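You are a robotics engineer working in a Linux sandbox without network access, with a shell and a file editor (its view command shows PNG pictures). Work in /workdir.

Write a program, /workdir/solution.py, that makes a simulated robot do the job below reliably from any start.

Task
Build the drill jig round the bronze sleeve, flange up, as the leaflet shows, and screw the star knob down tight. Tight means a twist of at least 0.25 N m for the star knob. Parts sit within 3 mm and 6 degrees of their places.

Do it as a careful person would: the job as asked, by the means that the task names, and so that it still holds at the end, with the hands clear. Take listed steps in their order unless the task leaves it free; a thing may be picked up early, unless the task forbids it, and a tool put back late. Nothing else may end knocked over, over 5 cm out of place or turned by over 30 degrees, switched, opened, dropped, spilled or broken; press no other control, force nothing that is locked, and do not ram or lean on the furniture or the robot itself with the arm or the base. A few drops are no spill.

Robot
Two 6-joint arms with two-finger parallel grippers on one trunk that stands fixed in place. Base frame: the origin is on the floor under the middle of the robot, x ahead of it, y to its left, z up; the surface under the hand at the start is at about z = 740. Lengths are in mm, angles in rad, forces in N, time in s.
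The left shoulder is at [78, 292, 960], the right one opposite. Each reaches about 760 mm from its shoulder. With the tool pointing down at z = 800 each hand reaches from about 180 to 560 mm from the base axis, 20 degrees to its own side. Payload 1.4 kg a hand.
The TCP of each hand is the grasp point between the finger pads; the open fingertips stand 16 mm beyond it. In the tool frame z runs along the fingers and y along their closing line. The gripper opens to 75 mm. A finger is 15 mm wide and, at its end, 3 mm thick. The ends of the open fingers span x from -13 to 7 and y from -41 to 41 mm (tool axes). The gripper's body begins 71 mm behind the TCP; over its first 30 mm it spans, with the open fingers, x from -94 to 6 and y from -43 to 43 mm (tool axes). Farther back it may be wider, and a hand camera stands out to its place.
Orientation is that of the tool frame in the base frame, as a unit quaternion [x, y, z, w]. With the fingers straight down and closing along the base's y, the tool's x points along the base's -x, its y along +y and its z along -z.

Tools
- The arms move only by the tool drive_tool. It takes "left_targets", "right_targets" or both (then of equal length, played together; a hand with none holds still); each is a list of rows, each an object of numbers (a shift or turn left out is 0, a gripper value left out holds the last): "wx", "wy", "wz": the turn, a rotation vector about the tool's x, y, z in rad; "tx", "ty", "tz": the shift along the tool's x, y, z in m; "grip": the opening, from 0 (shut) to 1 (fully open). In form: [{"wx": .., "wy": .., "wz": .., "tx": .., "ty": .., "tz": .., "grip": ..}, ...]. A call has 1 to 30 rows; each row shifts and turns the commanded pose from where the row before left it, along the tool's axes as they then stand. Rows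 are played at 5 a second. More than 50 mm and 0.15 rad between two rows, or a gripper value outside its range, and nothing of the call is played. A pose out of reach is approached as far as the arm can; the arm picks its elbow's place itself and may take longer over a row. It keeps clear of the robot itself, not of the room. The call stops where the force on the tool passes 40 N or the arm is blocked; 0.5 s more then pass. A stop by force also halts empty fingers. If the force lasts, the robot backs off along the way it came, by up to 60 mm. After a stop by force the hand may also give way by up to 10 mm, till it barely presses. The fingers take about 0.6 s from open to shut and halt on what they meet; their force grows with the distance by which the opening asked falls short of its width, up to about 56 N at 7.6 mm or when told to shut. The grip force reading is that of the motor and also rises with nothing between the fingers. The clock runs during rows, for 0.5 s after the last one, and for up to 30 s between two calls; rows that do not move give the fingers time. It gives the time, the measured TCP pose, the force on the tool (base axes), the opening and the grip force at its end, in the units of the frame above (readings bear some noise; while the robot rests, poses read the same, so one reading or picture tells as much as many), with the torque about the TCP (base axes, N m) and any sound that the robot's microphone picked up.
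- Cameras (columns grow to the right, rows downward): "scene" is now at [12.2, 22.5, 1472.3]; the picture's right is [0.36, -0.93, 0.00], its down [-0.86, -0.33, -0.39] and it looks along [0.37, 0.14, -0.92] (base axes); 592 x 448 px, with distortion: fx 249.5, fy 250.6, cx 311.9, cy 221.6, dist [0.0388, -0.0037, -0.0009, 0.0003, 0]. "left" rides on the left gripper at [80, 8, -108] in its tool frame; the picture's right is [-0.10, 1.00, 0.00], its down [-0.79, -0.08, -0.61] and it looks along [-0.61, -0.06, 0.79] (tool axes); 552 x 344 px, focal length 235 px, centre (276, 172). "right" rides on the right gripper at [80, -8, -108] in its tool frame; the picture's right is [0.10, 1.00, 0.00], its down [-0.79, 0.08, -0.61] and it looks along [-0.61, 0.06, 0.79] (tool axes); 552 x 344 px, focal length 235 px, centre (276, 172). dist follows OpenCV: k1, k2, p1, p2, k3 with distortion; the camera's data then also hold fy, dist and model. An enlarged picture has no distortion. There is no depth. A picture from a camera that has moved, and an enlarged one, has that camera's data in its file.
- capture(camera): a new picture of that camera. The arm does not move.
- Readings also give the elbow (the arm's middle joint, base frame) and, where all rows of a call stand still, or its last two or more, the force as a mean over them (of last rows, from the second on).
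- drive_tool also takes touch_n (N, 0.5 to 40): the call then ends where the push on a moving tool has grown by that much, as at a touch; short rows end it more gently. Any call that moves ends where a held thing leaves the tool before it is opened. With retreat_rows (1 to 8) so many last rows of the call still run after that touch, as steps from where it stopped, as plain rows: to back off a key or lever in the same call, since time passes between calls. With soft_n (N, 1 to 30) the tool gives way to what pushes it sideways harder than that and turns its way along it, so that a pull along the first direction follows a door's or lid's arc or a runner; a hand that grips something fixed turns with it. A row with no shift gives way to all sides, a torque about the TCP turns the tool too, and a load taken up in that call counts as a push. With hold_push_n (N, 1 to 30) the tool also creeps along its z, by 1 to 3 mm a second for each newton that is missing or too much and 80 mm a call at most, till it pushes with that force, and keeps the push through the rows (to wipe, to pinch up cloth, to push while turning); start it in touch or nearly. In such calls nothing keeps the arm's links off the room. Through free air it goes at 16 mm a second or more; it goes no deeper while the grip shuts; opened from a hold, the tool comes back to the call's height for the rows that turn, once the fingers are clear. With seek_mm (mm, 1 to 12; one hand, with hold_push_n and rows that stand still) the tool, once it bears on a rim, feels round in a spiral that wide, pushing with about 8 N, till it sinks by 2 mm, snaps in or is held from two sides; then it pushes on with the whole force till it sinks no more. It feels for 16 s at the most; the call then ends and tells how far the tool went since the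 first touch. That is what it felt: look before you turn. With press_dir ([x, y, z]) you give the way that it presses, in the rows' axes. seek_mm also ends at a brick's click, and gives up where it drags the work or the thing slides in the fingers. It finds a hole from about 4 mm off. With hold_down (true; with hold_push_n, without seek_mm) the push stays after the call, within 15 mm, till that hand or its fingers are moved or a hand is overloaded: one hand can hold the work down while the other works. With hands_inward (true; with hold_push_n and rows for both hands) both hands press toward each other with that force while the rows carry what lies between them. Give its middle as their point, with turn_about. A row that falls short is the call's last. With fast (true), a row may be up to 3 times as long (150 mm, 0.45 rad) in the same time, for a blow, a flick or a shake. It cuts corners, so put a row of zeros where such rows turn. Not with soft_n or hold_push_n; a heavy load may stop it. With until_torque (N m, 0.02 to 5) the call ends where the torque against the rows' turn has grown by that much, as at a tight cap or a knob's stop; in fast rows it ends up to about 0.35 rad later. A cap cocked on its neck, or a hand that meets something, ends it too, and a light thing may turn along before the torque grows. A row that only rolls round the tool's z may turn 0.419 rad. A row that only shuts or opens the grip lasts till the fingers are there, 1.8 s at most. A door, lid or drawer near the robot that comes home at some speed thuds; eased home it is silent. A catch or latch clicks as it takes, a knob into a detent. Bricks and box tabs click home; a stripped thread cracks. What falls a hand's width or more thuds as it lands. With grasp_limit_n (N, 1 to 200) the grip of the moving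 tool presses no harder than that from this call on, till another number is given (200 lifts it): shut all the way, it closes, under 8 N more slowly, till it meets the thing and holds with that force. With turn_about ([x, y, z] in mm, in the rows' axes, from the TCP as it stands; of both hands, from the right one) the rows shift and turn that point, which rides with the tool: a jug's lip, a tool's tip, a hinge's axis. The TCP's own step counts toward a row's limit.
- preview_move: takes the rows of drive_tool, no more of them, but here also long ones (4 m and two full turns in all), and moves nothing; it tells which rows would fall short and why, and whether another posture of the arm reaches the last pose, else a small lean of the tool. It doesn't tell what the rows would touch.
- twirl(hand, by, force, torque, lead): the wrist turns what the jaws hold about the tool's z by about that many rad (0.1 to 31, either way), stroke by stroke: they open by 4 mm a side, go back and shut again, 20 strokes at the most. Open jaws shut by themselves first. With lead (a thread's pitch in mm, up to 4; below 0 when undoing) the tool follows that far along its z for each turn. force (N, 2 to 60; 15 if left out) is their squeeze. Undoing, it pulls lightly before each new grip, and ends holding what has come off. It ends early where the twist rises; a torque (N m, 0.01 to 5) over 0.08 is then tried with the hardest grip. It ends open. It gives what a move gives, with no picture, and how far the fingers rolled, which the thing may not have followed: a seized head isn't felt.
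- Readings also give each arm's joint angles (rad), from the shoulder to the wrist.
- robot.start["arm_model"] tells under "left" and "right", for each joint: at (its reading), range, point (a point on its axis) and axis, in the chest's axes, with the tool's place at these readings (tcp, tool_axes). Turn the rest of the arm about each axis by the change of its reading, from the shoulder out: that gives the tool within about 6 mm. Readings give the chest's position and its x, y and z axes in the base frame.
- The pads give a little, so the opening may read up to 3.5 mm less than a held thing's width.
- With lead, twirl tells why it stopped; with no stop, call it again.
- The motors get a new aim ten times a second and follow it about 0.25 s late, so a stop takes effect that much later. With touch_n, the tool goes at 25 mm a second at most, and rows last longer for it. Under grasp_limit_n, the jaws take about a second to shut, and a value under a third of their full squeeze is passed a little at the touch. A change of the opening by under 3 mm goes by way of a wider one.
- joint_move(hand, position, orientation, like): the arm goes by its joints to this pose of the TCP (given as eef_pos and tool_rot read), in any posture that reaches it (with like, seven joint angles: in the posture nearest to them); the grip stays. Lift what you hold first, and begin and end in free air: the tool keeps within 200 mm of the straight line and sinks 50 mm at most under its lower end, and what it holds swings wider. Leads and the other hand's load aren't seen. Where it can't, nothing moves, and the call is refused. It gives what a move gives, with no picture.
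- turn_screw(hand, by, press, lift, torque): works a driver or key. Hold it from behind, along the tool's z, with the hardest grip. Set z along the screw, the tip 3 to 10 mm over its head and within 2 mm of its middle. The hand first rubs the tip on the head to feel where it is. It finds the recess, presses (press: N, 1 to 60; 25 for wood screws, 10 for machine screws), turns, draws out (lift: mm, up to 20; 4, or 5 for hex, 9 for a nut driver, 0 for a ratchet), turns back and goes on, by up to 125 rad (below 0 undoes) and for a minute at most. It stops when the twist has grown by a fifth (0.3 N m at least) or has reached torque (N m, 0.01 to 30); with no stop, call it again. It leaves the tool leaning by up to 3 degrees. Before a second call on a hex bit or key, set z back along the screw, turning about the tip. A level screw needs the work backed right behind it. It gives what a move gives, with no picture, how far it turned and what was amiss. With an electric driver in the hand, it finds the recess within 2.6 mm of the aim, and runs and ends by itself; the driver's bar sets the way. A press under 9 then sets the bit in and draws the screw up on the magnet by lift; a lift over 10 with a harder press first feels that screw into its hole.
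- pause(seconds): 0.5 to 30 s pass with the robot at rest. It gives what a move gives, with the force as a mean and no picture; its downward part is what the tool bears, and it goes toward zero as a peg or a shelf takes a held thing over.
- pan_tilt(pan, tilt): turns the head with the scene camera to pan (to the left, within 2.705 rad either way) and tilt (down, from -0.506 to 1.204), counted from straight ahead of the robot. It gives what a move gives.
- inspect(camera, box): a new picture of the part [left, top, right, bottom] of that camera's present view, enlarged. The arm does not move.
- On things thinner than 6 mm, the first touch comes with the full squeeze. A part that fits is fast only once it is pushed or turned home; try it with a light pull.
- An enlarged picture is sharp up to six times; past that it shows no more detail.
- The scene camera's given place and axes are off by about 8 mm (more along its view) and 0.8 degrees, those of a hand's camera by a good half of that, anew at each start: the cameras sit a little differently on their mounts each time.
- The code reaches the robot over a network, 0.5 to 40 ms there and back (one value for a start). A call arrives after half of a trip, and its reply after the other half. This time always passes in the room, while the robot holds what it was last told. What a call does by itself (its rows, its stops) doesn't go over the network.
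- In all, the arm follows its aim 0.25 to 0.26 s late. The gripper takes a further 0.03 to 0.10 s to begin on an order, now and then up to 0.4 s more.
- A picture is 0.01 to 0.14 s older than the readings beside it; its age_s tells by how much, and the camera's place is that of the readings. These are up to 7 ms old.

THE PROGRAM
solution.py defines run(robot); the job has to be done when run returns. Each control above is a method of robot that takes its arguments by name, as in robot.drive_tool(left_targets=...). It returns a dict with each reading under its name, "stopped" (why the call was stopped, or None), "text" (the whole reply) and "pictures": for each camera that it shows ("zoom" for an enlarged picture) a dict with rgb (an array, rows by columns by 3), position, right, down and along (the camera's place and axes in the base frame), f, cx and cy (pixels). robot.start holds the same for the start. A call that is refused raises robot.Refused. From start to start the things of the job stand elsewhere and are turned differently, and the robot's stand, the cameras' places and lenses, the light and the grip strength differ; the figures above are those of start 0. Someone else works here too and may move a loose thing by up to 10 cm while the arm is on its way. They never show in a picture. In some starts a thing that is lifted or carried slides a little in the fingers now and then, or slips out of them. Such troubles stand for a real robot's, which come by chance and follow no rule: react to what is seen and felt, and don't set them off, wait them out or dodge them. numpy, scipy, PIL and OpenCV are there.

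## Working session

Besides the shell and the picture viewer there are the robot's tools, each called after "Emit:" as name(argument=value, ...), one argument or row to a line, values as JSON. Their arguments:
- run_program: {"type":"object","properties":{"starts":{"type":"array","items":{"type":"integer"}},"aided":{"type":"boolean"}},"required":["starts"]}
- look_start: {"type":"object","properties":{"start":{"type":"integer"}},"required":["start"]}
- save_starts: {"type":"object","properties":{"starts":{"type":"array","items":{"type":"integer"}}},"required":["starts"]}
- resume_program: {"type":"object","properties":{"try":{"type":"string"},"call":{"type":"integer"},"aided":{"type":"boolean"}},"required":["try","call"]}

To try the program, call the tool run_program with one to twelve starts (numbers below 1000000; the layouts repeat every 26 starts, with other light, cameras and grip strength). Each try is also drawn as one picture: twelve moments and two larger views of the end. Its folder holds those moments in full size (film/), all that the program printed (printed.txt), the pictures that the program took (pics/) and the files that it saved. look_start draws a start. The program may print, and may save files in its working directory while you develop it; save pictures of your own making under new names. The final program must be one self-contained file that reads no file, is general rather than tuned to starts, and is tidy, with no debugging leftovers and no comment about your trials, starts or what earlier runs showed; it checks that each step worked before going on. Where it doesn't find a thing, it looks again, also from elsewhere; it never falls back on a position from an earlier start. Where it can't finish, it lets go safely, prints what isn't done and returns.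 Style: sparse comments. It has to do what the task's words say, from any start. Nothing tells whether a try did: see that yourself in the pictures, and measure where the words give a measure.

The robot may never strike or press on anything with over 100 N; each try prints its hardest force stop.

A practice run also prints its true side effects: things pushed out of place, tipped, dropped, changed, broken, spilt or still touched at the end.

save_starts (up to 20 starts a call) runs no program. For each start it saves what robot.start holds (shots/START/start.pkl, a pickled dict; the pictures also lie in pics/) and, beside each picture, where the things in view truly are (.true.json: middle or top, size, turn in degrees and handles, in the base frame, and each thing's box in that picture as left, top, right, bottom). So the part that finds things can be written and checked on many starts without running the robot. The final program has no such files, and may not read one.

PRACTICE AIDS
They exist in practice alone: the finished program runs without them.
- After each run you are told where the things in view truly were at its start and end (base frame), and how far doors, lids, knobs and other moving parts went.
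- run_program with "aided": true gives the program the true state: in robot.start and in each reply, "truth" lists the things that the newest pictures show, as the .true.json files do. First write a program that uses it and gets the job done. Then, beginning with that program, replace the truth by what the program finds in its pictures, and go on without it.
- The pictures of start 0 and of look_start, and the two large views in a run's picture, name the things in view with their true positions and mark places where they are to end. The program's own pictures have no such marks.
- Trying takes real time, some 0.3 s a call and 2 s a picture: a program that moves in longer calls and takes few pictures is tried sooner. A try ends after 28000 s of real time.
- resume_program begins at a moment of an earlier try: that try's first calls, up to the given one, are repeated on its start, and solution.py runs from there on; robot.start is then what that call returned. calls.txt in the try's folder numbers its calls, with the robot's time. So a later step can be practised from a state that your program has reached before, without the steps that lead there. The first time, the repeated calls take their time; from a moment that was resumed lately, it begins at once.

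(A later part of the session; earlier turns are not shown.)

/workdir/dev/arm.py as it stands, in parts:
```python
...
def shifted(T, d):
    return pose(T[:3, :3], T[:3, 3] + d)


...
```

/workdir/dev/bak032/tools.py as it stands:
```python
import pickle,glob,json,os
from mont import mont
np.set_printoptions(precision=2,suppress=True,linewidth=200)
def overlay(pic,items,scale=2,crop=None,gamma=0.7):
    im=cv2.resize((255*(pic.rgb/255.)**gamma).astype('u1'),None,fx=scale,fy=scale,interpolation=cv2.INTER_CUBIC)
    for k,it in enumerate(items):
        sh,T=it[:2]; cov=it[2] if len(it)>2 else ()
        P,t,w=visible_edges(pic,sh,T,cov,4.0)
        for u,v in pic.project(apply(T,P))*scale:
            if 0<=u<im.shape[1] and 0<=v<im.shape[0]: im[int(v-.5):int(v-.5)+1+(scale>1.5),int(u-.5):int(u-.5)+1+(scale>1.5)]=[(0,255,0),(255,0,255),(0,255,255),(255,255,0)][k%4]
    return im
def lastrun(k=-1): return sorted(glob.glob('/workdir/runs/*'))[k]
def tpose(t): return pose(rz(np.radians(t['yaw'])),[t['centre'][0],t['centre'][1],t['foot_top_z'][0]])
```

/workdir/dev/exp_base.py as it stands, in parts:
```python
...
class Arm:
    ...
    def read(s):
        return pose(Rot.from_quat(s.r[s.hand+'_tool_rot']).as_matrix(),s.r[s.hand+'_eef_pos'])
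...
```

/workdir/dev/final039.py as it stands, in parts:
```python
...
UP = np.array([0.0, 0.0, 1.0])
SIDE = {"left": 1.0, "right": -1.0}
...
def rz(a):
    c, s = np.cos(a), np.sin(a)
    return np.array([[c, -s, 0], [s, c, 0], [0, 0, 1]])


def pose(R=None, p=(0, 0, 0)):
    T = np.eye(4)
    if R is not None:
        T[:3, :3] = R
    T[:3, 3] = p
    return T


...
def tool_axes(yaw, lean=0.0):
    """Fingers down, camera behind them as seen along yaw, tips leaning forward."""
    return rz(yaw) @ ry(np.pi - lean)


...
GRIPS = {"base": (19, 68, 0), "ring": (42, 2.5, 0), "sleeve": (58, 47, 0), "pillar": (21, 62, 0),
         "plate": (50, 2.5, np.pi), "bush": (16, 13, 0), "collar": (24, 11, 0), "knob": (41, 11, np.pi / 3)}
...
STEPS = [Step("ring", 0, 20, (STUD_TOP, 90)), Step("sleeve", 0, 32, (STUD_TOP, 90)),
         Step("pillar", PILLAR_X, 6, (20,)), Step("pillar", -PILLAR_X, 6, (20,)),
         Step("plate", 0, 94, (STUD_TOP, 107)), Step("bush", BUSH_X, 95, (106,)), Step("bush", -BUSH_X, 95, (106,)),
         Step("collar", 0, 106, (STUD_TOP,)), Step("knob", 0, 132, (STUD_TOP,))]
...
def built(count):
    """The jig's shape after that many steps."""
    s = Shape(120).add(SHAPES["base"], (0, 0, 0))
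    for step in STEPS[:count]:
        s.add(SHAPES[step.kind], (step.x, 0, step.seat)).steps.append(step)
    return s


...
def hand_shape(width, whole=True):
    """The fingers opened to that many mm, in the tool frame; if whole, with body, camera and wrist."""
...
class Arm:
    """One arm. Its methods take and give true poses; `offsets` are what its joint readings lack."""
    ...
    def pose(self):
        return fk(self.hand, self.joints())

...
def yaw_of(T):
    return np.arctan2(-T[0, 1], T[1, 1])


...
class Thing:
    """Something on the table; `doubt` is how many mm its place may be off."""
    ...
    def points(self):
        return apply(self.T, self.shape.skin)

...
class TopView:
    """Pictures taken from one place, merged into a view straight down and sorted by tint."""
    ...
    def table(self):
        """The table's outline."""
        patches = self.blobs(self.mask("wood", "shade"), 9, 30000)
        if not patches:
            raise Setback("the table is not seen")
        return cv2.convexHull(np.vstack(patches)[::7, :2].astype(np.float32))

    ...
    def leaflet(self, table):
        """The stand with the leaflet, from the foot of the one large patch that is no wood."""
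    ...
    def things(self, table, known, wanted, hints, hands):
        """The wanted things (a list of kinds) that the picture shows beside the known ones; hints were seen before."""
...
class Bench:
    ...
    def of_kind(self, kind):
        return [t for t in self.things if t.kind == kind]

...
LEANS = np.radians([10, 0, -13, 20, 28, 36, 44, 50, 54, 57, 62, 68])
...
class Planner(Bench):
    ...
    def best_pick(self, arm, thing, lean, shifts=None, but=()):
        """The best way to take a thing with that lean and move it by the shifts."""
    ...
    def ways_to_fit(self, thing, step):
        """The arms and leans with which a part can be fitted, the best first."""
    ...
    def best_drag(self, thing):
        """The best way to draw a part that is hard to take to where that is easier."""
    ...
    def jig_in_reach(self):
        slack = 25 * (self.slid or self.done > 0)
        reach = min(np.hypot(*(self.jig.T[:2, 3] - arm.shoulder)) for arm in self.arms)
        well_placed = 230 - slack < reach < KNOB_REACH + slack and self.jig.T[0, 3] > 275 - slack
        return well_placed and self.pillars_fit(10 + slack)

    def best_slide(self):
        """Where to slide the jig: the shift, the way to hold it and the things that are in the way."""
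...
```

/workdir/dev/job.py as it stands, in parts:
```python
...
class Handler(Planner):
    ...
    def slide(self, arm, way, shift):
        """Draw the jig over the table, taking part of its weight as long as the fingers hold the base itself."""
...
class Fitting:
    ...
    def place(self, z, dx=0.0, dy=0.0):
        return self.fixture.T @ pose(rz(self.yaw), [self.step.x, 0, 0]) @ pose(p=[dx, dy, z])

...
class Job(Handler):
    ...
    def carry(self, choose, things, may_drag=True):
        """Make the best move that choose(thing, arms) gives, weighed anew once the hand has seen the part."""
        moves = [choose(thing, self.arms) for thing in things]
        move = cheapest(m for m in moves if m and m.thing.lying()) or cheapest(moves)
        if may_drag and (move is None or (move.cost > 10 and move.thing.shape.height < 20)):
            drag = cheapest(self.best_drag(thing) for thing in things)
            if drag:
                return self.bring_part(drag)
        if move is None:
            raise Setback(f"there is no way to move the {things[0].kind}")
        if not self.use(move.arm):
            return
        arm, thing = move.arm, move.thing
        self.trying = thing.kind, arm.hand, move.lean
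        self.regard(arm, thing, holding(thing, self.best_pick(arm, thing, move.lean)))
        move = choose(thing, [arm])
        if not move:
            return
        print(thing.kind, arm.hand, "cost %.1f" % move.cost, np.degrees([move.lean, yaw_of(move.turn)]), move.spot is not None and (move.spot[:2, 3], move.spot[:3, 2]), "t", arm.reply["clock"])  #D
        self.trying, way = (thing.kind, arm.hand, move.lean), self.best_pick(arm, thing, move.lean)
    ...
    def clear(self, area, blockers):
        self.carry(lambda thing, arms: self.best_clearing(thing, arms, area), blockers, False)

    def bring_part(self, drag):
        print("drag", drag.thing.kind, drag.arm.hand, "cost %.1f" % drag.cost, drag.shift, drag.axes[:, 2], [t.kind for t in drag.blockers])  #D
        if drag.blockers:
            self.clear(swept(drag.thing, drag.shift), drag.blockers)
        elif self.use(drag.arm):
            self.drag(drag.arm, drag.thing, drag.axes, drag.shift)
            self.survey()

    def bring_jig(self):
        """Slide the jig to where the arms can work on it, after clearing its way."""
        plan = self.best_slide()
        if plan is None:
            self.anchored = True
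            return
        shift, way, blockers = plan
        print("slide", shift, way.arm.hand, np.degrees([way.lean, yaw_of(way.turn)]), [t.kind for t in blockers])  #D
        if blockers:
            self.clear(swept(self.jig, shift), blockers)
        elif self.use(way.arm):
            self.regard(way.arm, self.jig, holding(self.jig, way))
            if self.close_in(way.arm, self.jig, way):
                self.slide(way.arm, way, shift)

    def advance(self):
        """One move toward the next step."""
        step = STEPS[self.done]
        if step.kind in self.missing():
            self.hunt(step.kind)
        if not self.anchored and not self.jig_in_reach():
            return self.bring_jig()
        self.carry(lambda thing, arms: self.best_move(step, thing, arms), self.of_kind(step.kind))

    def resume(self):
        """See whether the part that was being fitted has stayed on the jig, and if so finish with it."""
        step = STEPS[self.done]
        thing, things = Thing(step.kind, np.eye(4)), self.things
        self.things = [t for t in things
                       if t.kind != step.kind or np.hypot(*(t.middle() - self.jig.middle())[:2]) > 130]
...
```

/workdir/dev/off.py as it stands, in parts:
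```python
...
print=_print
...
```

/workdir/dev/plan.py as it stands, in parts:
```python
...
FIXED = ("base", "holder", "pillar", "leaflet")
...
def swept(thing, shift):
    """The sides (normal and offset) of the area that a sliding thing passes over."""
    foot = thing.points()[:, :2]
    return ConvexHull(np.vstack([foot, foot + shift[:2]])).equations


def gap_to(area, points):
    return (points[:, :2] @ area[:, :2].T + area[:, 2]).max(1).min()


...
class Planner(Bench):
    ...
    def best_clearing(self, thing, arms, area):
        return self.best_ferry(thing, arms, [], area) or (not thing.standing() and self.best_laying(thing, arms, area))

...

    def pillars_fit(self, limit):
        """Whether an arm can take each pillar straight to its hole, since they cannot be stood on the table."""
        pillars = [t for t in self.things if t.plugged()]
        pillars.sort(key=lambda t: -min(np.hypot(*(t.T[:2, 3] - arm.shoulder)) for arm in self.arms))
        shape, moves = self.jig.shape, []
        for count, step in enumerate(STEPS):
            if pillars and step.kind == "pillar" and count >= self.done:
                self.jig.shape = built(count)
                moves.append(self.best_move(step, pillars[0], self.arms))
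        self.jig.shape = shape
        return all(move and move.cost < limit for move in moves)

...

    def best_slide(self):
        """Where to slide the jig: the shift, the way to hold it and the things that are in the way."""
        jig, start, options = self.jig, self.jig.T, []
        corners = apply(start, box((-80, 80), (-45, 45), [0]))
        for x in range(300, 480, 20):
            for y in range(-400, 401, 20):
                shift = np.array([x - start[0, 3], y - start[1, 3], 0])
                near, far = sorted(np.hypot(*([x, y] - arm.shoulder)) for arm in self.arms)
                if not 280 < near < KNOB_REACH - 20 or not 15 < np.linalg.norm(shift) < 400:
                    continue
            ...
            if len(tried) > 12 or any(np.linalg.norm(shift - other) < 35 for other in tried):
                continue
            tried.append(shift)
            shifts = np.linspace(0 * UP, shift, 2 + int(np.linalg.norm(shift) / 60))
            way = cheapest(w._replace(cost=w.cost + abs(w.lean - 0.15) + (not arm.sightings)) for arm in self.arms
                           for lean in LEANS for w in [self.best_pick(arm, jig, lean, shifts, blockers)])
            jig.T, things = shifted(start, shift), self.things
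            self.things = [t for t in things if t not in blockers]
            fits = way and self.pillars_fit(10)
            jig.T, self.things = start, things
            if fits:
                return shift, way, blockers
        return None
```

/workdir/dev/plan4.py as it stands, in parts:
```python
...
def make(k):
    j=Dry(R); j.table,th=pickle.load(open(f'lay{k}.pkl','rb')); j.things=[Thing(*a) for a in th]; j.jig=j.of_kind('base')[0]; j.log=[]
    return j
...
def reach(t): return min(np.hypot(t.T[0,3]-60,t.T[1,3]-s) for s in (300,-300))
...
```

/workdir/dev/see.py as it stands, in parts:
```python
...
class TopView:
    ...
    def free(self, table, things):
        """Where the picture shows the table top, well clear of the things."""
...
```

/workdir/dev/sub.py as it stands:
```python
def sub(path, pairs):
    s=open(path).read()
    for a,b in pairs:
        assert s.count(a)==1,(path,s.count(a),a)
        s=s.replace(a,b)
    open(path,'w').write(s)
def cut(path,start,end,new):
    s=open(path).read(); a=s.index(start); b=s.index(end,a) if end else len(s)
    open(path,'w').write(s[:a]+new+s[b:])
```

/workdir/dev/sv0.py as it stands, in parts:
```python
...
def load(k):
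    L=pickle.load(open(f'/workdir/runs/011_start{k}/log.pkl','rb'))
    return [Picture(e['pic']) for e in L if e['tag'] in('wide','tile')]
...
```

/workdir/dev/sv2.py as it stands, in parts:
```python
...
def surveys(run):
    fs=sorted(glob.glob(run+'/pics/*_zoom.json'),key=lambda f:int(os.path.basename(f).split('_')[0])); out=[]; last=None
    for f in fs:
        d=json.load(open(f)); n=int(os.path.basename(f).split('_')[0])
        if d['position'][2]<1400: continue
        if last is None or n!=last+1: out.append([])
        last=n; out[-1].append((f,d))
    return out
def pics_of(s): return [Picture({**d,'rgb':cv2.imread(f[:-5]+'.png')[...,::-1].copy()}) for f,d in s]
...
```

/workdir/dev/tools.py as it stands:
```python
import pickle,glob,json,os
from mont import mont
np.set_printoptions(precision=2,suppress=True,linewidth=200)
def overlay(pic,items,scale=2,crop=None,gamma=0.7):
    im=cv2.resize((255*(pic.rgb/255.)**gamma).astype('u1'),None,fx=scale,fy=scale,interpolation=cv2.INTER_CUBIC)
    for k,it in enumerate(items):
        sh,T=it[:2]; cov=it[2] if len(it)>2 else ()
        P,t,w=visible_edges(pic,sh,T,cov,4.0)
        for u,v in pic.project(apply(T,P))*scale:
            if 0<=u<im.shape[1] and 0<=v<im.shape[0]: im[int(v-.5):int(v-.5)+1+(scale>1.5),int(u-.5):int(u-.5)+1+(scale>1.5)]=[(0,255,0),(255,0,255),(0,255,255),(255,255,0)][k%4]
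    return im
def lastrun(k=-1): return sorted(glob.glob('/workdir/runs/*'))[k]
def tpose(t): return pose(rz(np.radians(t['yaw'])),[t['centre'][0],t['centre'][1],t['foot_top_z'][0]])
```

```bash
cd /workdir/dev; cat off.py; nproc; free -m; cat > d302.py <<'E'
exec(open('sv2.py').read().split("if __name__")[0])
class RR: start={h+k:v for h,y in (('left',1),('right',-1)) for k,v in (('_tool_rot',Rot.from_matrix(tool_axes(.8*y,.1)).as_quat()),('_eef_pos',[215,520*y,1000]),('_gripper_width',75))}
hands=[Thing('hand',Arm(RR,h).pose(),hand_shape(75)) for h in SIDE]
S=surveys('/workdir/runs/039_start302'); print(len(S))
p=TopView(pics_of(S[0]),None); tab=p.table(); lf=p.leaflet(tab)
th=p.things(tab,lf,['base','holder','plate','sleeve','knob','ring','pillar','pillar','collar','bush','bush'],[],hands)
pickle.dump((tab,[(t.kind,t.T) for t in lf+th]),open('lay3020.pkl','wb'))
print([(t.kind,*t.T[:3,3].round().tolist(),round(np.degrees(yaw_of(t.T)))) for t in lf+th])
p=TopView(pics_of(S[-1]),tab); lf=p.leaflet(tab)
base=Thing('base',pose(rz(np.radians(-168)),[471,215,740]),built(4))
th=p.things(tab,lf,['base','holder','plate','knob','collar','bush','bush'],[base],hands)
print([(t.kind,*t.T[:3,3].round().tolist(),round(np.degrees(yaw_of(t.T)))) for t in lf+th])
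pickle.dump((tab,[(t.kind,t.T) for t in lf+th]),open('lay3021.pkl','wb'))
E
python3 d302.py; grep -l "" ../runs/*_start{16,276,42,250}/printed.txt 2>/dev/null; grep -h "^slide\|^drag\|^plate\|SETBACK" ../runs/037_start276/printed.txt
```

```text
import json,sys,time
src=''.join(open(f).read() for f in open('files.txt').read().split()); exec(src)
print=_print
class R: start={h+k:v for h,y in (('left',450),('right',-450)) for k,v in (('_tool_rot',[0,1,0,0]),('_eef_pos',[210,y,1000]),('_gripper_width',75))}
def layout(k):
    T=json.load(open(f'/workdir/shots/{k}/pics/000_scene.true.json'))['things']
    if k:
        L=pickle.load(open(f'/workdir/runs/011_start{k}/log.pkl','rb'))
        T=max((e['truth'] for e in L if e.get('truth')),key=len) if isinstance(L,list) else T
    return [Thing(KIND[t['name']], pose(rz(np.radians(t['yaw'])), [*t['centre'][:2], t['foot_top_z'][0]])) for t in T if t['name'] in KIND]
exec(open('tools.py').read())
def load(k):
    L=pickle.load(open(f'/workdir/runs/011_start{k}/log.pkl','rb'))
    return [Picture(e['pic']) for e in L if e['tag'] in('wide','tile')]
2
               total        used        free      shared  buff/cache   available
Mem:            3987         352        3620          13         249        3635
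Swap:              0           0           0
17
[('leaflet', 734.0, 145.0, 740.0, -1), ('base', 486.0, 231.0, 741.0, 11), ('holder', 503.0, -113.0, 741.0, 113), ('plate', 621.0, 214.0, 740.0, 95), ('sleeve', 627.0, 442.0, 740.0, 0), ('knob', 675.0, -77.0, 740.0, 37), ('ring', 381.0, 391.0, 740.0, 0), ('pillar', 470.0, -36.0, 745.0, 113), ('pillar', 492.0, -87.0, 745.0, 113), ('collar', 487.0, 51.0, 739.0, 0), ('bush', 484.0, 109.0, 740.0, 0), ('bush', 363.0, 13.0, 740.0, 0)]
[('leaflet', 734.0, 145.0, 740.0, -1), ('base', 471.0, 207.0, 741.0, -168), ('holder', 501.0, -111.0, 740.0, 113), ('plate', 621.0, 214.0, 740.0, 95), ('knob', 675.0, -77.0, 740.0, -22), ('collar', 487.0, 51.0, 739.0, 0), ('bush', 484.0, 109.0, 740.0, 0), ('bush', 363.0, 13.0, 740.0, 0)]
../runs/031_start16/printed.txt
../runs/037_start276/printed.txt
```

```bash
cd /workdir/dev; ls ../runs/037_start276; grep -h "^slide\|^drag\|^plate\|SETBACK\|pressed\|dragged" ../runs/037_start276/*.txt | head -20; cat > d302b.py <<'E'
import sys; sys.argv=['x','0','0,0']
exec(open('plan4.py').read())
j=make(3021); j.done=4; j.jig.shape=built(4); j.jig.width,tips,j.jig.period=GRIPS['sleeve']; j.jig.tips=32+tips
for a in j.arms[:1]: a.sightings=[1]
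j.busy=j.arms[0]
t=j.of_kind('plate')[0]; step=STEPS[4]
P=_print
P(j.jig_in_reach())
P('fit',[(round(w.cost,1),w.arm.hand,round(w.lean,2)) for w in j.ways_to_fit(t,step)])
for arm in j.arms: P(arm.hand,[(round(np.degrees(l)),round(j.best_pick(arm,t,l).cost,1)) for l in LEANS])
for but in ([j.jig],j.of_kind('leaflet')):
  for arm in j.arms: P(but[0].kind,arm.hand,[(round(np.degrees(l)),round(j.best_pick(arm,t,l,but=but).cost,1)) for l in LEANS])
P(j.best_drag(t))
P(j.best_slide())
E
python3 d302b.py
```

```text
calls.txt
film.png
kept.pkl
log.txt
printed.txt
solution.py
stat.pkl
stock1.jpg
stock2.jpg
stock3.jpg
slide [-87.28 -32.62   0.  ] left [ 10. -30.] []
slide [-87.28 -32.62   0.  ] left [ 10. -30.] []
drag plate left cost 2.5 [-73.91  30.61   0.  ] [ 0.34 -0.05 -0.94] []
  pressed [-2.76  1.43 -1.05]
  dragged [-53.87  17.76  -9.61]
drag plate left cost 2.3 [-77.78  77.78   0.  ] [ 0.4  -0.25 -0.88] []
  pressed [-2.93  0.73 -4.98]
  dragged [-88.11  82.51  -5.69]
plate left cost 0.5 [10.  0.] False t 723.3
True
fit [(np.float64(0.0), 'left', np.float64(0.17)), (np.float64(0.2), 'left', np.float64(0.35)), (np.float64(0.4), 'left', np.float64(0.0)), (np.float64(1.1), 'left', np.float64(0.49))]
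left [(10, inf), (0, inf), (-13, inf), (20, inf), (28, inf), (36, inf), (44, inf), (50, inf), (54, inf), (57, inf), (62, inf), (68, inf)]
right [(10, inf), (0, inf), (-13, inf), (20, inf), (28, inf), (36, inf), (44, inf), (50, inf), (54, inf), (57, inf), (62, inf), (68, inf)]
base left [(10, inf), (0, inf), (-13, inf), (20, inf), (28, inf), (36, inf), (44, inf), (50, inf), (54, inf), (57, inf), (62, inf), (68, inf)]
base right [(10, inf), (0, inf), (-13, inf), (20, inf), (28, inf), (36, inf), (44, inf), (50, inf), (54, inf), (57, inf), (62, inf), (68, inf)]
leaflet left [(10, inf), (0, inf), (-13, inf), (20, inf), (28, inf), (36, inf), (44, inf), (50, inf), (54, inf), (57, inf), (62, inf), (68, inf)]
leaflet right [(10, inf), (0, inf), (-13, inf), (20, inf), (28, inf), (36, inf), (44, inf), (50, inf), (54, inf), (57, inf), (62, inf), (68, inf)]
None
(array([-51.2 ,  -7.16,   0.  ]), Way(cost=np.float64(0.025779320924594507), arm=<__main__.Arm object at 0x7f4f2bc08ec0>, lean=np.float64(0.17453292519943295), turn=array([[-0.87, -0.5 ,  0.  ,  0.  ],
       [ 0.5 , -0.87,  0.  ,  0.  ],
       [ 0.  ,  0.  ,  1.  ,  0.  ],
       [ 0.  ,  0.  ,  0.  ,  1.  ]])), [])
```

```bash
cd /workdir/dev; mkdir -p bak039; cp kin.py vis.py parts.py arm.py see.py world.py plan.py job.py bak039/; ls lay*.pkl | tr '\n' ' '; cat > plan5.py <<'E'
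"""plan5.py seed layouts: dry run with the jig, or the next part, shoved once at a random step"""
import sys; ARGS=sys.argv[1:]; sys.argv=['x','0','0,0']
exec(open('plan4.py').read())
mode=ARGS[1]
for k in map(int,ARGS[2:]):
    rng=np.random.default_rng([int(ARGS[0]),k])
    j=make(k); t0=time.time(); seen=-1; n=0; when=rng.choice([1,1,2,3,4,5]) if mode=='jig' else rng.choice([0,1,4,5,6,7,8]); worst=0
    while j.done<9:
        step=STEPS[j.done]; t=j.of_kind(step.kind)[0]
        if seen<j.done:
            seen=j.done; n=0
            if seen==when:
                u=j.jig if mode=='jig' else t; T0=u.T
                for _ in range(300):
                    u.T=shifted(T0,rng.uniform(50,100)*rz(rng.uniform(0,6.28))[:,0])@pose(rz(rng.uniform(-.4,.4)))
                    if free(j,u,6) and reach(u)<712: break
                else: u.T=T0
                j.log.append('[shove %s %d,%d]'%(u.kind,*u.T[:2,3]))
        t1=time.time()
        try: j.advance(); n+=1
        except Setback as e: j.log.append('FAIL %s at %s'%(e,t.T[:2,3].round())); n=99
        worst=max(worst,time.time()-t1)
        if n>12:
            pickle.dump((j.table,[(t.kind,t.T) for t in j.things]),open(f'lay{9000000+int(ARGS[0])*1000+k*10+j.done}.pkl','wb'))
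            j.log.append('FAIL'); break
    _print(ARGS[0],k,'%.0fs/%.0f'%(time.time()-t0,worst),' '.join(j.log),flush=True)
E
export OMP_NUM_THREADS=1 OPENBLAS_NUM_THREADS=1
(timeout 560 python3 plan5.py 1 jig $(seq 0 25) > p5_j1.txt 2>&1 &) ; timeout 560 python3 plan5.py 2 part $(seq 0 25) > p5_p2.txt 2>&1; sleep 5; cat p5_j1.txt p5_p2.txt
```

```text
lay1.pkl lay10.pkl lay11.pkl lay12.pkl lay13.pkl lay14.pkl lay15.pkl lay16.pkl lay17.pkl lay18.pkl lay19.pkl lay2.pkl lay20.pkl lay3.pkl lay3020.pkl lay3021.pkl lay4.pkl lay5.pkl lay6.pkl lay7.pkl lay8.pkl lay9.pkl Traceback (most recent call last):
  File "/workdir/dev/plan5.py", line 7, in <module>
    j=make(k); t0=time.time(); seen=-1; n=0; when=rng.choice([1,1,2,3,4,5]) if mode=='jig' else rng.choice([0,1,4,5,6,7,8]); worst=0
  File "<string>", line 19, in make
FileNotFoundError: [Errno 2] No such file or directory: 'lay0.pkl'
Traceback (most recent call last):
  File "/workdir/dev/plan5.py", line 7, in <module>
    j=make(k); t0=time.time(); seen=-1; n=0; when=rng.choice([1,1,2,3,4,5]) if mode=='jig' else rng.choice([0,1,4,5,6,7,8]); worst=0
  File "<string>", line 19, in make
FileNotFoundError: [Errno 2] No such file or directory: 'lay0.pkl'
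```

```bash
cd /workdir/dev; ls ../shots | tr '\n' ' '; ls -d ../runs/03[4-9]* | tr '\n' ' '; cat dbg.py; python3 - <<'E'
import pickle
print(str(pickle.load(open('/workdir/runs/038_start283/stat.pkl','rb')))[:600])
E
head -20 ../runs/038_start283/log.txt | cut -c1-400
```

```text
0 1 10 104 105 106 107 108 109 11 110 111 112 113 114 115 116 12 2 27 3 4 5 52 53 54 55 56 57 58 59 6 60 61 62 63 64 7 78 79 8 80 81 82 83 84 85 86 87 88 89 9 90 ../runs/034_start24 ../runs/034_start25 ../runs/034_start260 ../runs/034_start261 ../runs/034_start262 ../runs/034_start263 ../runs/034_start264 ../runs/034_start265 ../runs/034_start266 ../runs/034_start267 ../runs/034_start268 ../runs/034_start269 ../runs/035_start25 ../runs/035_start267 ../runs/036_start0 ../runs/037_start270 ../runs/037_start271 ../runs/037_start272 ../runs/037_start273 ../runs/037_start274 ../runs/037_start275 ../runs/037_start276 ../runs/037_start277 ../runs/037_start278 ../runs/037_start279 ../runs/037_start280 ../runs/037_start281 ../runs/038_start282 ../runs/038_start283 ../runs/038_start284 ../runs/038_start285 ../runs/038_start286 ../runs/038_start287 ../runs/038_start288 ../runs/038_start289 ../runs/038_start290 ../runs/038_start291 ../runs/038_start292 ../runs/038_start298 ../runs/039_start293 ../runs/039_start294 ../runs/039_start295 ../runs/039_start296 ../runs/039_start297 ../runs/039_start299 ../runs/039_start300 ../runs/039_start301 ../runs/039_start302 ../runs/039_start303 ../runs/039_start304 ../runs/039_start309 

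import pickle, traceback
np.set_printoptions(precision=2, suppress=True, linewidth=200)
KEPT, DRIFT, SETTLE, LOG = [], [], [], []
def keep(tag, pic, shape=None, T=None, covers=()):
    P = None
    if shape is not None:
        P = pic.project(apply(T, visible_edges(pic, shape, T, covers, 4.0)[0]))
    KEPT.append(dict(tag=tag, jpg=cv2.imencode('.jpg', pic.rgb, [1, 97])[1], uv=P, place=pic.place, f=pic.f, centre=pic.centre, T=T, tool=getattr(pic, 'tool', None)))
def flush():
    pickle.dump((DRIFT, SETTLE), open('stat.pkl', 'wb'))
    pickle.dump(KEPT, open('kept.pkl', 'wb'))
KIND={'jig base':'base','rest ring':'ring','bronze sleeve':'sleeve','guide pillar':'pillar','bush plate':'plate','drill bush':'bush','clamping collar':'collar','star knob':'knob','pillar holder':'holder'}
def true_things(robot):
    r = robot.capture(camera='scene')
    return [Thing(KIND[t['name']], pose(rz(np.radians(t['yaw'])), [*t['centre'][:2], t['foot_top_z'][0]])) for t in r['truth'] if t['name'] in KIND]
def trace(a):
    e = a.read_joints() - ik(a.hand, a.order, STRETCHED)
    head = a.reply['text'].split('clock')[0].strip()
    if np.abs(e).max() > 0.25 and not a.reply['stopped']: print('TRACE', a.reply['clock'], head[:400], 'order', ik(a.hand, a.order, STRETCHED), 'read', a.read_joints(), a.reply[a.hand + '_joint angles'])

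def show_stock(job, plan):
    print('STOCK', [(t.kind, *t.T[:2, 3].round().astype(int).tolist(), *([] if t.standing() else ['LYING'])) for t in job.things], 'missing', job.missing())
    if len(SHOWN) and job.robot.start.get('truth'):
        print('TRUTH', [(KIND[t['name']], *np.round(t['centre']).astype(int).tolist(), round(t['yaw']), round(t['tilt'])) for t in job.robot.capture(camera='scene')['truth'] if t['name'] in KIND])
    img = plan.pic.rgb.copy()
    for t in job.things:
        for u, v in plan.pic.project(apply(t.T, visible_edges(plan.pic, t.shape, t.T, (), 6.0)[0])).astype(int):
            cv2.circle(img, (int(u), int(v)), 0, (255, 0, 255), -1)
    SHOWN.append(1)
    cv2.imwrite('stock%d.jpg' % len(SHOWN), img[..., ::-1])
SHOWN = []
CAP, PATIENCE = 3600, 24

class Quiet:
    """Debug prints go to log.txt; only the main lines are printed."""
    f = None
_print = print
def print(*a, **k):
    if Quiet.f is None: Quiet.f = open('log.txt', 'w')
    _print(*a, file=Quiet.f, flush=True)
    if str(a[0]).startswith(('SETBACK', 'Not done', 'Done')): _print(*a)
([], [(0, 2.0, np.float64(-0.8667101104105086), np.float64(0.5401408993342045), np.float64(-2.936205555810602), np.float64(0.0043228214608657615), np.float64(1.639598372942981)), (0, 1.5, np.float64(-0.8479701168165548), np.float64(-0.18485913990258496), np.float64(0.2719968267775812), np.float64(0.003461258366609517), np.float64(1.6512263845255628)), (6, 0.9, np.float64(-0.7786813756629272), np.float64(0.6236763623303432), np.float64(-1.0552839575416328), np.float64(0.0017970734427500273), np.float64(1.6591115587390928)), (0, 3.0, np.float64(0.6293839687052696), np.float64(-0.7004360345414682
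STOCK [('leaflet', 694, 209), ('base', 516, 124), ('holder', 554, -193), ('plate', 518, 340), ('sleeve', 371, 419), ('knob', 396, 73), ('ring', 313, 278), ('pillar', 554, -109), ('pillar', 554, -166), ('collar', 371, 146), ('bush', 618, -33), ('bush', 693, -87)] missing []
slide [-196.34 -184.37    0.  ] left [  20. -120.] ['knob']
fingers left 0.97 [-1.68  1.18  6.69]
cal left 0.84 worst 0.2 [ 0.39  0.28 -0.27 -1.79  0.91 -0.43] [508.43 106.33 740.06] [ 0.07 -0.05]
cal left 0.81 worst 0.8 [ 0.34 -0.37  0.56 -1.99  1.14 -0.72] [504.51 106.03 739.77] [-0.02  0.36]
cal left 0.85 worst 0.9 [ 0.35 -0.7   1.05 -2.2   1.15 -0.76] [504.13 106.26 739.98] [-0.14  0.04]
cal left 0.84 worst 1.5 [ 0.33 -0.62  1.03 -2.24  1.15 -0.95] [504.16 104.61 740.52] [0.44 0.1 ]
cal left 0.83 worst 1.8 [ 0.32 -0.77  1.21 -2.25  1.13 -1.  ] [504.35 108.18 739.67] [-0.22  0.12]
cal left 0.83 worst 1.9 [ 0.31 -0.79  1.2  -2.24  1.09 -1.03] [503.36 106.5  739.46] [ 0.05 -0.01]
calibrated [ 2.07 -0.77  1.18 -2.24  1.1  -0.98]
slide [-196.34 -184.37    0.  ] left [  10. -120.] ['knob']
  locate knob 0.91 108 [393.49  67.5  740.64] [-2.55 -5.22  0.59] 
knob left cost 3.5 [ 10. -60.] (array([420., 275.]), array([0., 0., 1.])) t 89.0
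  locate knob 0.80 284 [393.33  66.79 741.81] [-0.16 -0.7   1.17] 
  locate knob 0.78 313 [393.15  66.89 742.47] [-0.18  0.1   0.66] 
  at grasp [-0.6   0.52 -1.72]
  width 40.2 52.9
  load 0.77 251 [ 0.6  -0.08 -0.66] [-0.23 -0.84  0.06] 40.2
  load 0.76 251 [-0.   -0.06  0.12] [-0.09 -0.24 -0.16] 40.2
  down 12 13.534070412918823
```

```bash
cd /workdir/dev; cat > mklay.py <<'E'
exec(open('sv2.py').read().split("if __name__")[0])
class RR: start={h+k:v for h,y in (('left',1),('right',-1)) for k,v in (('_tool_rot',Rot.from_matrix(tool_axes(.8*y,.1)).as_quat()),('_eef_pos',[215,520*y,1000]),('_gripper_width',75))}
hands=[Thing('hand',Arm(RR,h).pose(),hand_shape(75)) for h in SIDE]
for run in sys.argv[1:]:
    S=surveys('/workdir/runs/'+run); k=int(run.split('start')[1])%26
    p=TopView(pics_of(S[0]),None); tab=p.table(); lf=p.leaflet(tab)
    th=p.things(tab,lf,['base','holder','plate','sleeve','knob','ring','pillar','pillar','collar','bush','bush'],[],hands)
    pickle.dump((tab,[(t.kind,t.T) for t in lf+th]),open(f'lay{k}.pkl','wb')); print(k,len(lf+th))
E
python3 mklay.py 039_start309
export OMP_NUM_THREADS=1 OPENBLAS_NUM_THREADS=1
L="$(seq 1 20) 23"
timeout 540 python3 plan5.py 1 jig $L > p5_j1.txt 2>&1 & timeout 540 python3 plan5.py 2 part $L > p5_p2.txt 2>&1; wait; cat p5_j1.txt p5_p2.txt
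```

```text
23 12
1 1 17s/4 rinL-13 sleL10 pilR28 [shove base 395,103] pilR20 plaL20 busL0 busR-13 colL10 knoL0
1 2 17s/4 rinL20> rinR-13 sleR28 pilR0 [shove base 294,-316] pilR0 plaL0> plaR20 busR-13 busR0 colR28 knoR0
1 3 17s/3 SLIDE rinL-13 sleL10 [shove base 305,135] pilL28 pilR20 plaL10 busL0 busL36> busL-13 colL10 knoL0
1 4 18s/3 plaL10> SLIDE rinL-13 sleL10 pilR28 [shove base 441,76] SLIDE pilR36 plaL10 busL0 busR10> busL0 colR28 knoR10> knoL0
1 5 14s/2 sleL10> SLIDE rinL-13 sleL10 pilL28 pilL36 [shove base 494,325] SLIDE plaL0 busL0 busL0 colL10 knoL0
1 6 15s/3 knoL10> SLIDE rinL-13 sleL10 pilL36 pilL44 [shove base 517,275] SLIDE plaL10 busL-13 busL0 colL10 knoL0
1 7 28s/5 SLIDE rinR-13 sleL10 pilL54 pilR20 [shove base 371,193] plaL10 busR36> busL0 busR28 colL20 knoR10> knoL0
1 8 15s/4 rinL-13 [shove base 397,56] sleL10 pilL36 pilR28 plaL28 busL-13 busL-13 colL28 knoR44> knoL0
1 9 23s/4 rinL-13 [shove base 434,135] sleL20 pilL36 pilR36 plaL10 busL-13 busR44> busL0 colR10> colL10 knoR10> knoL0
1 10 17s/3 SLIDE rinL-13 [shove base 369,270] sleL10 pilL28 pilL36 plaL10 busL28 busR10> busL-13 colL10 knoR28> knoL0
1 11 20s/4 SLIDE rinL-13 sleL10 pilL36 pilL36 DRAG(plate -101,-42 lean 27) plaL10 [shove base 407,205] busL0 busL28> busL0 colL10 knoL0
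1 12 14s/3 rinL-13 sleL10 pilL36 pilR20 plaL20 [shove base 461,144] SLIDE busL-13 busL0 colL28 knoR36> knoL0
1 13 21s/4 rinL-13 [shove base 524,266] SLIDE sleL10 pilL36 pilL36 plaL-13 busL0 busR20> busL28 colL0 knoR10> knoL0
1 14 19s/4 SLIDE rinL-13 sleL0 pilL20 pilL-13 plaL10 [shove base 349,159] busL-13 busR36> busL0 colR28 knoL0
1 15 17s/4 rinL-13 [shove base 348,39] sleL20 pilL36 pilR28 plaL10 busR0 busR36> busR0 colL-13 knoR-13> knoL0
1 16 14s/3 SLIDE rinL-13 sleL28 pilL20 [shove base 403,289] pilL36 DRAG(plate -73,-30 lean 36) plaL10 busL-13 busL0 colL10 knoR44> knoL0
1 17 12s/3 rinL-13 sleL10 pilL20 pilL-13 [shove base 295,375] plaL10 busL0 busL-13 colR54> colL10 knoL0
1 18 16s/4 rinL-13 sleL10 [shove base 298,195] pilL36 pilL36 plaL10 busL0 busL44> busL-13 colL10 knoL0
1 19 24s/6 rinL44> rinL-13 [shove base 433,215] sleL10 pilL28 pilL36 plaL10 busR10> busL0 busR10> busL0 colL10 knoR10> knoL0
1 20 27s/4 plaL10> SLIDE rinL-13 sleL10 [shove base 348,99] pilL28 pilL28 plaL10 busL0 busL36> busL0 colL-13 knoL0
1 23 30s/7 knoR10> SLIDE rinL-13 [shove base 254,-53] sleL10 pilR0 pilR20 plaL10 busR36> busR0 busR44> busR-13 colR20 knoR0
2 1 14s/4 rinL-13 sleL10 pilR28 pilR10 [shove plate 553,155] plaL20 busL-13 busR-13 colL10 knoL0
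2 2 15s/3 rinL20> rinR-13 sleR28 pilR0 pilR0 plaL0> plaR20 [shove bush 548,-107] busR-13 busR-13 colR28 knoR0
2 3 19s/4 SLIDE rinL-13 sleL10 pilL28 pilL36 plaL10 busL0 busL28 colL10 [shove knob 270,-60] knoL0
2 4 21s/3 plaL10> SLIDE rinL-13 sleL10 pilR28 pilR36 plaL10 busR-13 busR10> busL0 [shove collar 282,-221] colL28 knoR10> knoL0
2 5 14s/3 sleL10> SLIDE rinL-13 sleL10 pilL28 pilL36 plaL10 busL0 busL0 [shove collar 344,14] colL10 knoL0
2 6 14s/2 knoL10> SLIDE rinL-13 [shove sleeve 303,388] sleL10 pilL36 pilL44 plaL10 busL-13 busL0 colL-13 knoL0
2 7 27s/6 SLIDE rinR-13 sleL10 pilL54 pilR20 plaL10 busL36> busL-13 [shove bush 679,-94] busR44> busR0 colR28 knoR10> knoL0
2 8 13s/3 rinL-13 sleL10 pilL36 pilR28 plaL28 [shove bush 457,0] busL0 busL-13 colL28 knoR44> knoL0
2 9 15s/3 rinL-13 sleL20 pilL36 pilR20 plaL10 busR-13 busR44> busR-13 colR-13 [shove knob 397,-236] knoR10> knoL0
2 10 13s/2 SLIDE rinL-13 sleL10 pilL28 pilL36 plaL10 busL28 busR10> busL0 [shove collar 293,-55] colL10 knoR28> knoL0
2 11 12s/2 SLIDE rinL-13 sleL10 pilL36 pilL36 DRAG(plate -101,-42 lean 27) plaL10 [shove bush 514,37] busL28 busL0 colL10 knoL0
2 12 15s/3 rinL-13 sleL10 pilL36 pilR20 plaL20 [shove bush 292,-1] busL-13 busL0 colL28 knoR36> knoL0
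2 13 19s/5 rinL-13 sleL10 pilL36 pilL36 plaL44> plaL10 busL0 busR20> busL0 [shove collar 328,84] colL10 knoR10> knoL0
2 14 22s/4 SLIDE rinL-13 sleL0 pilL20 pilL-13 plaL10 busL0 busR36> busL-13 colR20 [shove knob 319,-83] knoL0
2 15 17s/3 rinL-13 sleL20 pilL36 pilR28 plaL10 busL28 busR28 colL10 [shove knob 293,-390] knoR-13> knoL0
2 16 10s/2 [shove ring 381,338] SLIDE rinL-13 sleL28 pilL20 pilL36 DRAG(plate -56,56 lean 27) plaL20 busL0 busL0 colL10 knoR44> knoL0
2 17 9s/2 [shove ring 476,459] rinL-13 sleL10 pilL20 pilL-13 plaL10 busL0 busL-13 colR54> colL10 knoL0
2 18 17s/3 rinL-13 sleL10 pilL36 pilR20 [shove plate 543,285] plaL10 busL0 busL44> busL-13 colL10 knoL0
2 19 16s/4 rinL44> rinL-13 sleL10 pilL28 pilR28 plaL10 busR10> busL-13 busR28 colL10 [shove knob 425,-173] knoR10> knoL0
2 20 18s/3 plaL10> SLIDE rinL-13 sleL10 pilL28 pilL28 [shove plate 291,454] plaL10 busL-13 busL36> busL0 colL10 knoL0
2 23 27s/6 knoR10> SLIDE rinL-13 sleL20 pilR0 pilR20 plaL10 busR36> busR0 [shove bush 594,-133] busR-13 colR20 knoR0
```

```bash
cd /workdir/dev; python3 - <<'E'
from sub import *
sub('plan.py',[('''    def best_slide(self):
        """Where to slide the jig: the shift, the way to hold it and the things that are in the way."""''',
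'''    def best_slide(self, helps):
        """Where to slide the jig so that helps() holds: the shift, the way to hold it and the things in the way."""'''),
("fits = way and self.pillars_fit(10)\n","fits = way and self.pillars_fit(10) and helps()\n"),
('''    def pillars_fit(self, limit):''','''    def crowding(self, thing, freed):
        """The loose neighbours of a thing without each of which freed() holds."""
        area, things, found = swept(thing, 0 * UP), self.things, []
        for other in things:
            if other is not thing and other.kind not in FIXED and gap_to(area, other.points()) < 70:
                self.things = [t for t in things if t is not other]
                found += [other] if freed() else []
        self.things = things
        return found

    def pillars_fit(self, limit):''')])
sub('job.py',[('''                return self.bring_part(drag)
        if move is None:
''','''                return self.bring_part(drag)
            if move is None and any(self.make_room(choose, thing) for thing in things):
                return
        if move is None:
'''),
('''    def bring_jig(self):
        """Slide the jig to where the arms can work on it, after clearing its way."""
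        plan = self.best_slide()
        if plan is None:
            self.anchored = True
            return
''','''    def bring_jig(self, helps=lambda: True):
        """Slide the jig to where the arms can work on it, after clearing its way; tells whether there is a place."""
        plan = self.best_slide(helps)
        if plan is None:
            return False
'''),
('''                self.slide(way.arm, way, shift)

''','''                self.slide(way.arm, way, shift)
        return True

    def make_room(self, choose, thing):
        """Move a neighbour or the jig so that a part can be got at; tells whether there was such a move."""
        def freed():
            return choose(thing, self.arms) or self.best_drag(thing)

        area = swept(thing, 0 * UP)
        neighbours = [t for t in self.crowding(thing, freed) if self.best_clearing(t, self.arms, area)]
        if not neighbours:
            return self.bring_jig(freed)
        self.clear(area, neighbours)
        return True

'''),
('''            return self.bring_jig()
''','''            self.anchored = not self.bring_jig()
            return
''')])
E
cat > d302c.py <<'E'
import sys; sys.argv=['x','0','0,0']
exec(open('plan4.py').read())
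j=make(3021); j.done=4; j.jig.shape=built(4); j.jig.width,tips,j.jig.period=GRIPS['sleeve']; j.jig.tips=32+tips
for a in j.arms[:1]: a.sightings=[1]
j.busy=j.arms[0]
for _ in range(4):
    t0=time.time(); j.advance(); _print(j.log, j.jig.T[:2,3], round(time.time()-t0))
E
python3 d302c.py
export OMP_NUM_THREADS=1 OPENBLAS_NUM_THREADS=1
(for s in 3 4 5 6 7 8 9 10; do python3 plan5.py $s jig 11 16 3020; done > p5_j2.txt 2>&1) & (for s in 11 12 13 14 15 16; do python3 plan5.py $s jig 11 16 13 8; done > p5_j3.txt 2>&1); wait; cat p5_j2.txt p5_j3.txt | cut -c1-170
```

```text
['SLIDE'] [420. 200.] 1
['SLIDE', 'DRAG(plate -56,56 lean 36)'] [420. 200.] 1
['SLIDE', 'DRAG(plate -56,56 lean 36)', 'plaL20'] [420. 200.] 0
['SLIDE', 'DRAG(plate -56,56 lean 36)', 'plaL20', 'busL0'] [420. 200.] 1
3 11 16s/3 SLIDE rinL-13 sleL10 [shove base 470,175] pilL36 pilL36 DRAG(plate -101,-42 lean 27) plaL10 busL28 busL36> busL0 colL10 knoL0
3 16 15s/3 SLIDE rinL-13 sleL28 pilL20 pilL36 DRAG(plate -56,56 lean 27) plaL20 [shove base 495,184] SLIDE busL0 busL0 colL10 knoR44> knoL0
3 3020 15s/3 SLIDE rinL-13 sleL28 pilL20 pilL36 DRAG(plate -56,56 lean 27) plaL20 [shove base 431,315] busL0 busL28 colL10 knoR44> knoL0
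4 11 16s/3 SLIDE rinL-13 sleL10 pilL36 pilL36 [shove base 447,174] DRAG(plate -101,-42 lean 27) plaL10 busL28 busL28> busL0 colL10 knoL0
4 16 14s/3 SLIDE rinL-13 sleL28 pilL20 pilL36 [shove base 421,281] DRAG(plate -50,0 lean 36) plaL20 busL0 busL28 colL10 knoR44> knoL0
4 3020 17s/2 SLIDE rinL-13 [shove base 459,251] sleL28 pilL20 pilL36 SLIDE DRAG(plate -46,-19 lean 27) plaL20 busL0 busL28 colL10 knoR44> knoL0
5 11 17s/4 SLIDE rinL-13 sleL10 [shove base 427,114] pilL36 pilL36 DRAG(plate -101,-42 lean 27) plaL10 busL28 busL36> busL0 colL10 knoL0
5 16 15s/3 SLIDE rinL-13 sleL28 pilL20 pilL36 [shove base 495,252] SLIDE DRAG(plate -56,56 lean 20) plaL20 busL0 busL0 colL10 knoR44> knoL0
5 3020 17s/3 SLIDE rinL-13 sleL28 pilL20 [shove base 498,259] SLIDE pilL36 DRAG(plate -46,-19 lean 27) plaL20 busL0 busL28 colL10 knoR44> knoL0
6 11 21s/5 SLIDE rinL-13 sleL10 pilL36 pilL36 DRAG(plate -101,-42 lean 27) plaL10 [shove base 345,208] busL-13 busL36> busL-13 colL10 knoL0
6 16 15s/3 SLIDE rinL-13 [shove base 463,179] sleL28 pilL20 pilL36 DRAG(plate -30,73 lean 27) plaL0 busL0 busL-13 colL10 knoR44> knoL0
6 3020 23s/5 SLIDE rinL-13 [shove base 401,165] sleL28 pilL20 pilL36 DRAG(plate -73,30 lean 27) plaL10 busL0 busL0 colL10 knoR44> knoL0
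7 11 19s/3 SLIDE rinL-13 sleL10 pilL36 pilL36 DRAG(plate -101,-42 lean 27) plaL10 [shove base 457,140] busL28 busL28> busL0 colL10 knoL0
7 16 17s/3 SLIDE rinL-13 sleL28 pilL20 [shove base 452,174] pilL36 DRAG(plate -23,9 lean 20) plaL28 busL0 busL-13 colL10 knoR44> knoL0
7 3020 11s/2 SLIDE rinL-13 sleL28 pilL20 [shove base 468,241] pilL36 DRAG(plate -42,-101 lean 20) plaL28 busL0 busL0 colL10 knoR44> knoL0
8 11 14s/4 SLIDE rinL-13 sleL10 [shove base 377,108] pilL36 pilL36 DRAG(plate -101,-42 lean 27) plaL10 busL28 busL0 colL10 knoL0
8 16 11s/2 SLIDE rinL-13 sleL28 pilL20 pilL36 [shove base 477,243] DRAG(plate 9,23 lean 27) SLIDE DRAG(plate -46,19 lean 36) plaL20 busL0 busL28 colL10 knoR44> knoL0
8 3020 11s/2 SLIDE rinL-13 [shove base 466,267] sleL28 pilL28 pilL36 DRAG(plate -77,-77 lean 36) plaL10 busL0 busL0 colL10 knoR44> knoL0
9 11 13s/3 SLIDE rinL-13 sleL10 pilL36 pilL36 DRAG(plate -101,-42 lean 27) plaL10 [shove base 445,103] SLIDE busL28 busL0 colL10 knoL0
9 16 15s/3 SLIDE rinL-13 [shove base 426,309] sleL28 pilL20 pilL36 DRAG(plate -73,-30 lean 27) plaL10 busL0 busL0 colL10 knoR44> knoL0
9 3020 15s/3 SLIDE rinL-13 sleL28 [shove base 407,304] pilL20 pilL36 DRAG(plate -73,-30 lean 27) plaL20 busL0 busL28 colL10 knoR44> knoL0
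10 11 16s/3 SLIDE rinL-13 sleL10 [shove base 431,233] pilL36 pilL36 DRAG(plate -101,-42 lean 27) plaL10 busL0 busL36> busL0 colL10 knoL0
10 16 14s/2 SLIDE rinL-13 sleL28 pilL20 [shove base 440,279] pilL36 DRAG(plate -25,0 lean 36) plaL28 busL0 busL28 colL10 knoR44> knoL0
10 3020 14s/3 SLIDE rinL-13 sleL28 pilL20 pilL36 DRAG(plate -56,56 lean 27) plaL20 [shove base 453,284] busL0 busL28 colL10 knoR44> knoL0
11 11 20s/4 SLIDE rinL-13 sleL10 pilL36 [shove base 448,105] SLIDE pilL36 DRAG(plate -101,-42 lean 27) plaL10 busL-13 busL36> busL0 colL10 knoL0
11 16 16s/2 SLIDE rinL-13 sleL28 [shove base 469,194] pilL20 pilL36 SLIDE DRAG(plate -56,56 lean 36) plaL20 busL0 busL0 colL10 knoR44> knoL0
11 13 20s/4 rinL-13 [shove base 511,234] SLIDE sleL10 pilL36 pilL36 plaL-13 busL0 busR28 colL-13 knoR10> knoL0
11 8 15s/4 rinL-13 [shove base 399,77] sleL10 pilL36 pilR28 plaL28 busL-13 busL-13 colL28 knoR44> knoL0
12 11 23s/5 SLIDE rinL-13 sleL10 pilL36 pilL36 [shove base 370,108] DRAG(plate -101,-42 lean 27) plaL10 busL28 busL0 colL10 knoL0
12 16 17s/3 SLIDE rinL-13 [shove base 438,166] sleL28 pilL20 pilL36 DRAG(plate -56,56 lean 27) plaL0 busL0 busL-13 colL10 knoR44> knoL0
12 13 19s/4 rinL-13 sleL10 pilL36 pilL36 [shove base 430,156] plaL44> plaL10 busL0 busR20> busL28 colL0 knoR10> knoL0
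12 8 14s/3 rinL-13 sleL10 [shove base 446,168] pilL36 pilR28 plaL28 busL-13 busL-13 colL28 knoR44> knoL0
13 11 19s/3 SLIDE rinL-13 sleL10 pilL36 pilL36 [shove base 464,201] DRAG(plate -101,-42 lean 27) plaL10 busL28 busL36> busL0 colL10 knoL0
13 16 17s/3 SLIDE rinL-13 [shove base 450,300] sleL28 pilL20 pilL36 DRAG(plate -25,0 lean 36) plaL28 busL0 busL28 colL10 knoR44> knoL0
13 13 16s/4 rinL-13 sleL10 pilL36 [shove base 364,170] pilL36 plaL-13 busL0 busR28 colL-13 knoR10> knoL0
13 8 15s/3 rinL-13 sleL10 pilL36 pilR28 plaL28 [shove base 431,70] SLIDE busL-13 busL-13 colL28 knoR44> knoL0
14 11 19s/4 SLIDE rinL-13 [shove base 433,128] sleL10 pilL36 pilL36 DRAG(plate -101,-42 lean 27) plaL10 busL28 busL36> busL0 colL10 knoL0
14 16 17s/3 SLIDE rinL-13 sleL28 pilL20 pilL36 DRAG(plate -56,56 lean 27) plaL20 [shove base 500,175] SLIDE busL0 busL0 colL10 knoR44> knoL0
14 13 22s/4 rinL-13 sleL10 pilL36 pilL36 [shove base 454,258] plaL44> plaL10 busL0 busR20> busL-13 colL10 knoR10> knoL0
14 8 19s/5 rinL-13 sleL10 pilL36 pilR28 [shove base 435,125] plaL28 busL-13 busL-13 colR44> colL10 knoR44> knoL0
15 11 14s/3 SLIDE rinL-13 [shove base 470,187] sleL10 pilL36 pilL36 DRAG(plate -101,-42 lean 27) plaL10 busL28 busL36> busL0 colL10 knoL0
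15 16 18s/3 SLIDE rinL-13 [shove base 425,157] sleL28 pilL28 pilL36 DRAG(plate -77,77 lean 27) plaL10 busL0 busL-13 colL10 knoR44> knoL0
15 13 20s/4 rinL-13 [shove base 444,147] sleL10 pilL36 pilL36 plaL44> plaL10 busL0 busR20> busL0 colL0 knoR10> knoL0
15 8 13s/3 rinL-13 [shove base 356,91] sleL10 pilL36 pilR28 plaL28 busL-13 busL-13 colL28 knoR44> knoL0
16 11 19s/4 SLIDE rinL-13 [shove base 445,203] sleL10 pilL36 pilL36 DRAG(plate -101,-42 lean 27) plaL10 busL0 busL36> busL0 colL10 knoL0
16 16 17s/3 SLIDE rinL-13 sleL28 pilL20 pilL36 [shove base 482,205] SLIDE DRAG(plate -56,56 lean 36) plaL20 busL0 busL0 colL10 knoR44> knoL0
16 13 21s/4 rinL-13 [shove base 407,242] sleL10 pilL36 pilL36 plaL44> plaL10 busL0 busR20> busL28 colL10 knoR10> knoL0
16 8 19s/4 rinL-13 [shove base 418,73] sleL10 pilL36 pilR28 plaL28 busL-13 busL-13 colL36> colL10 knoR44> knoL0
```

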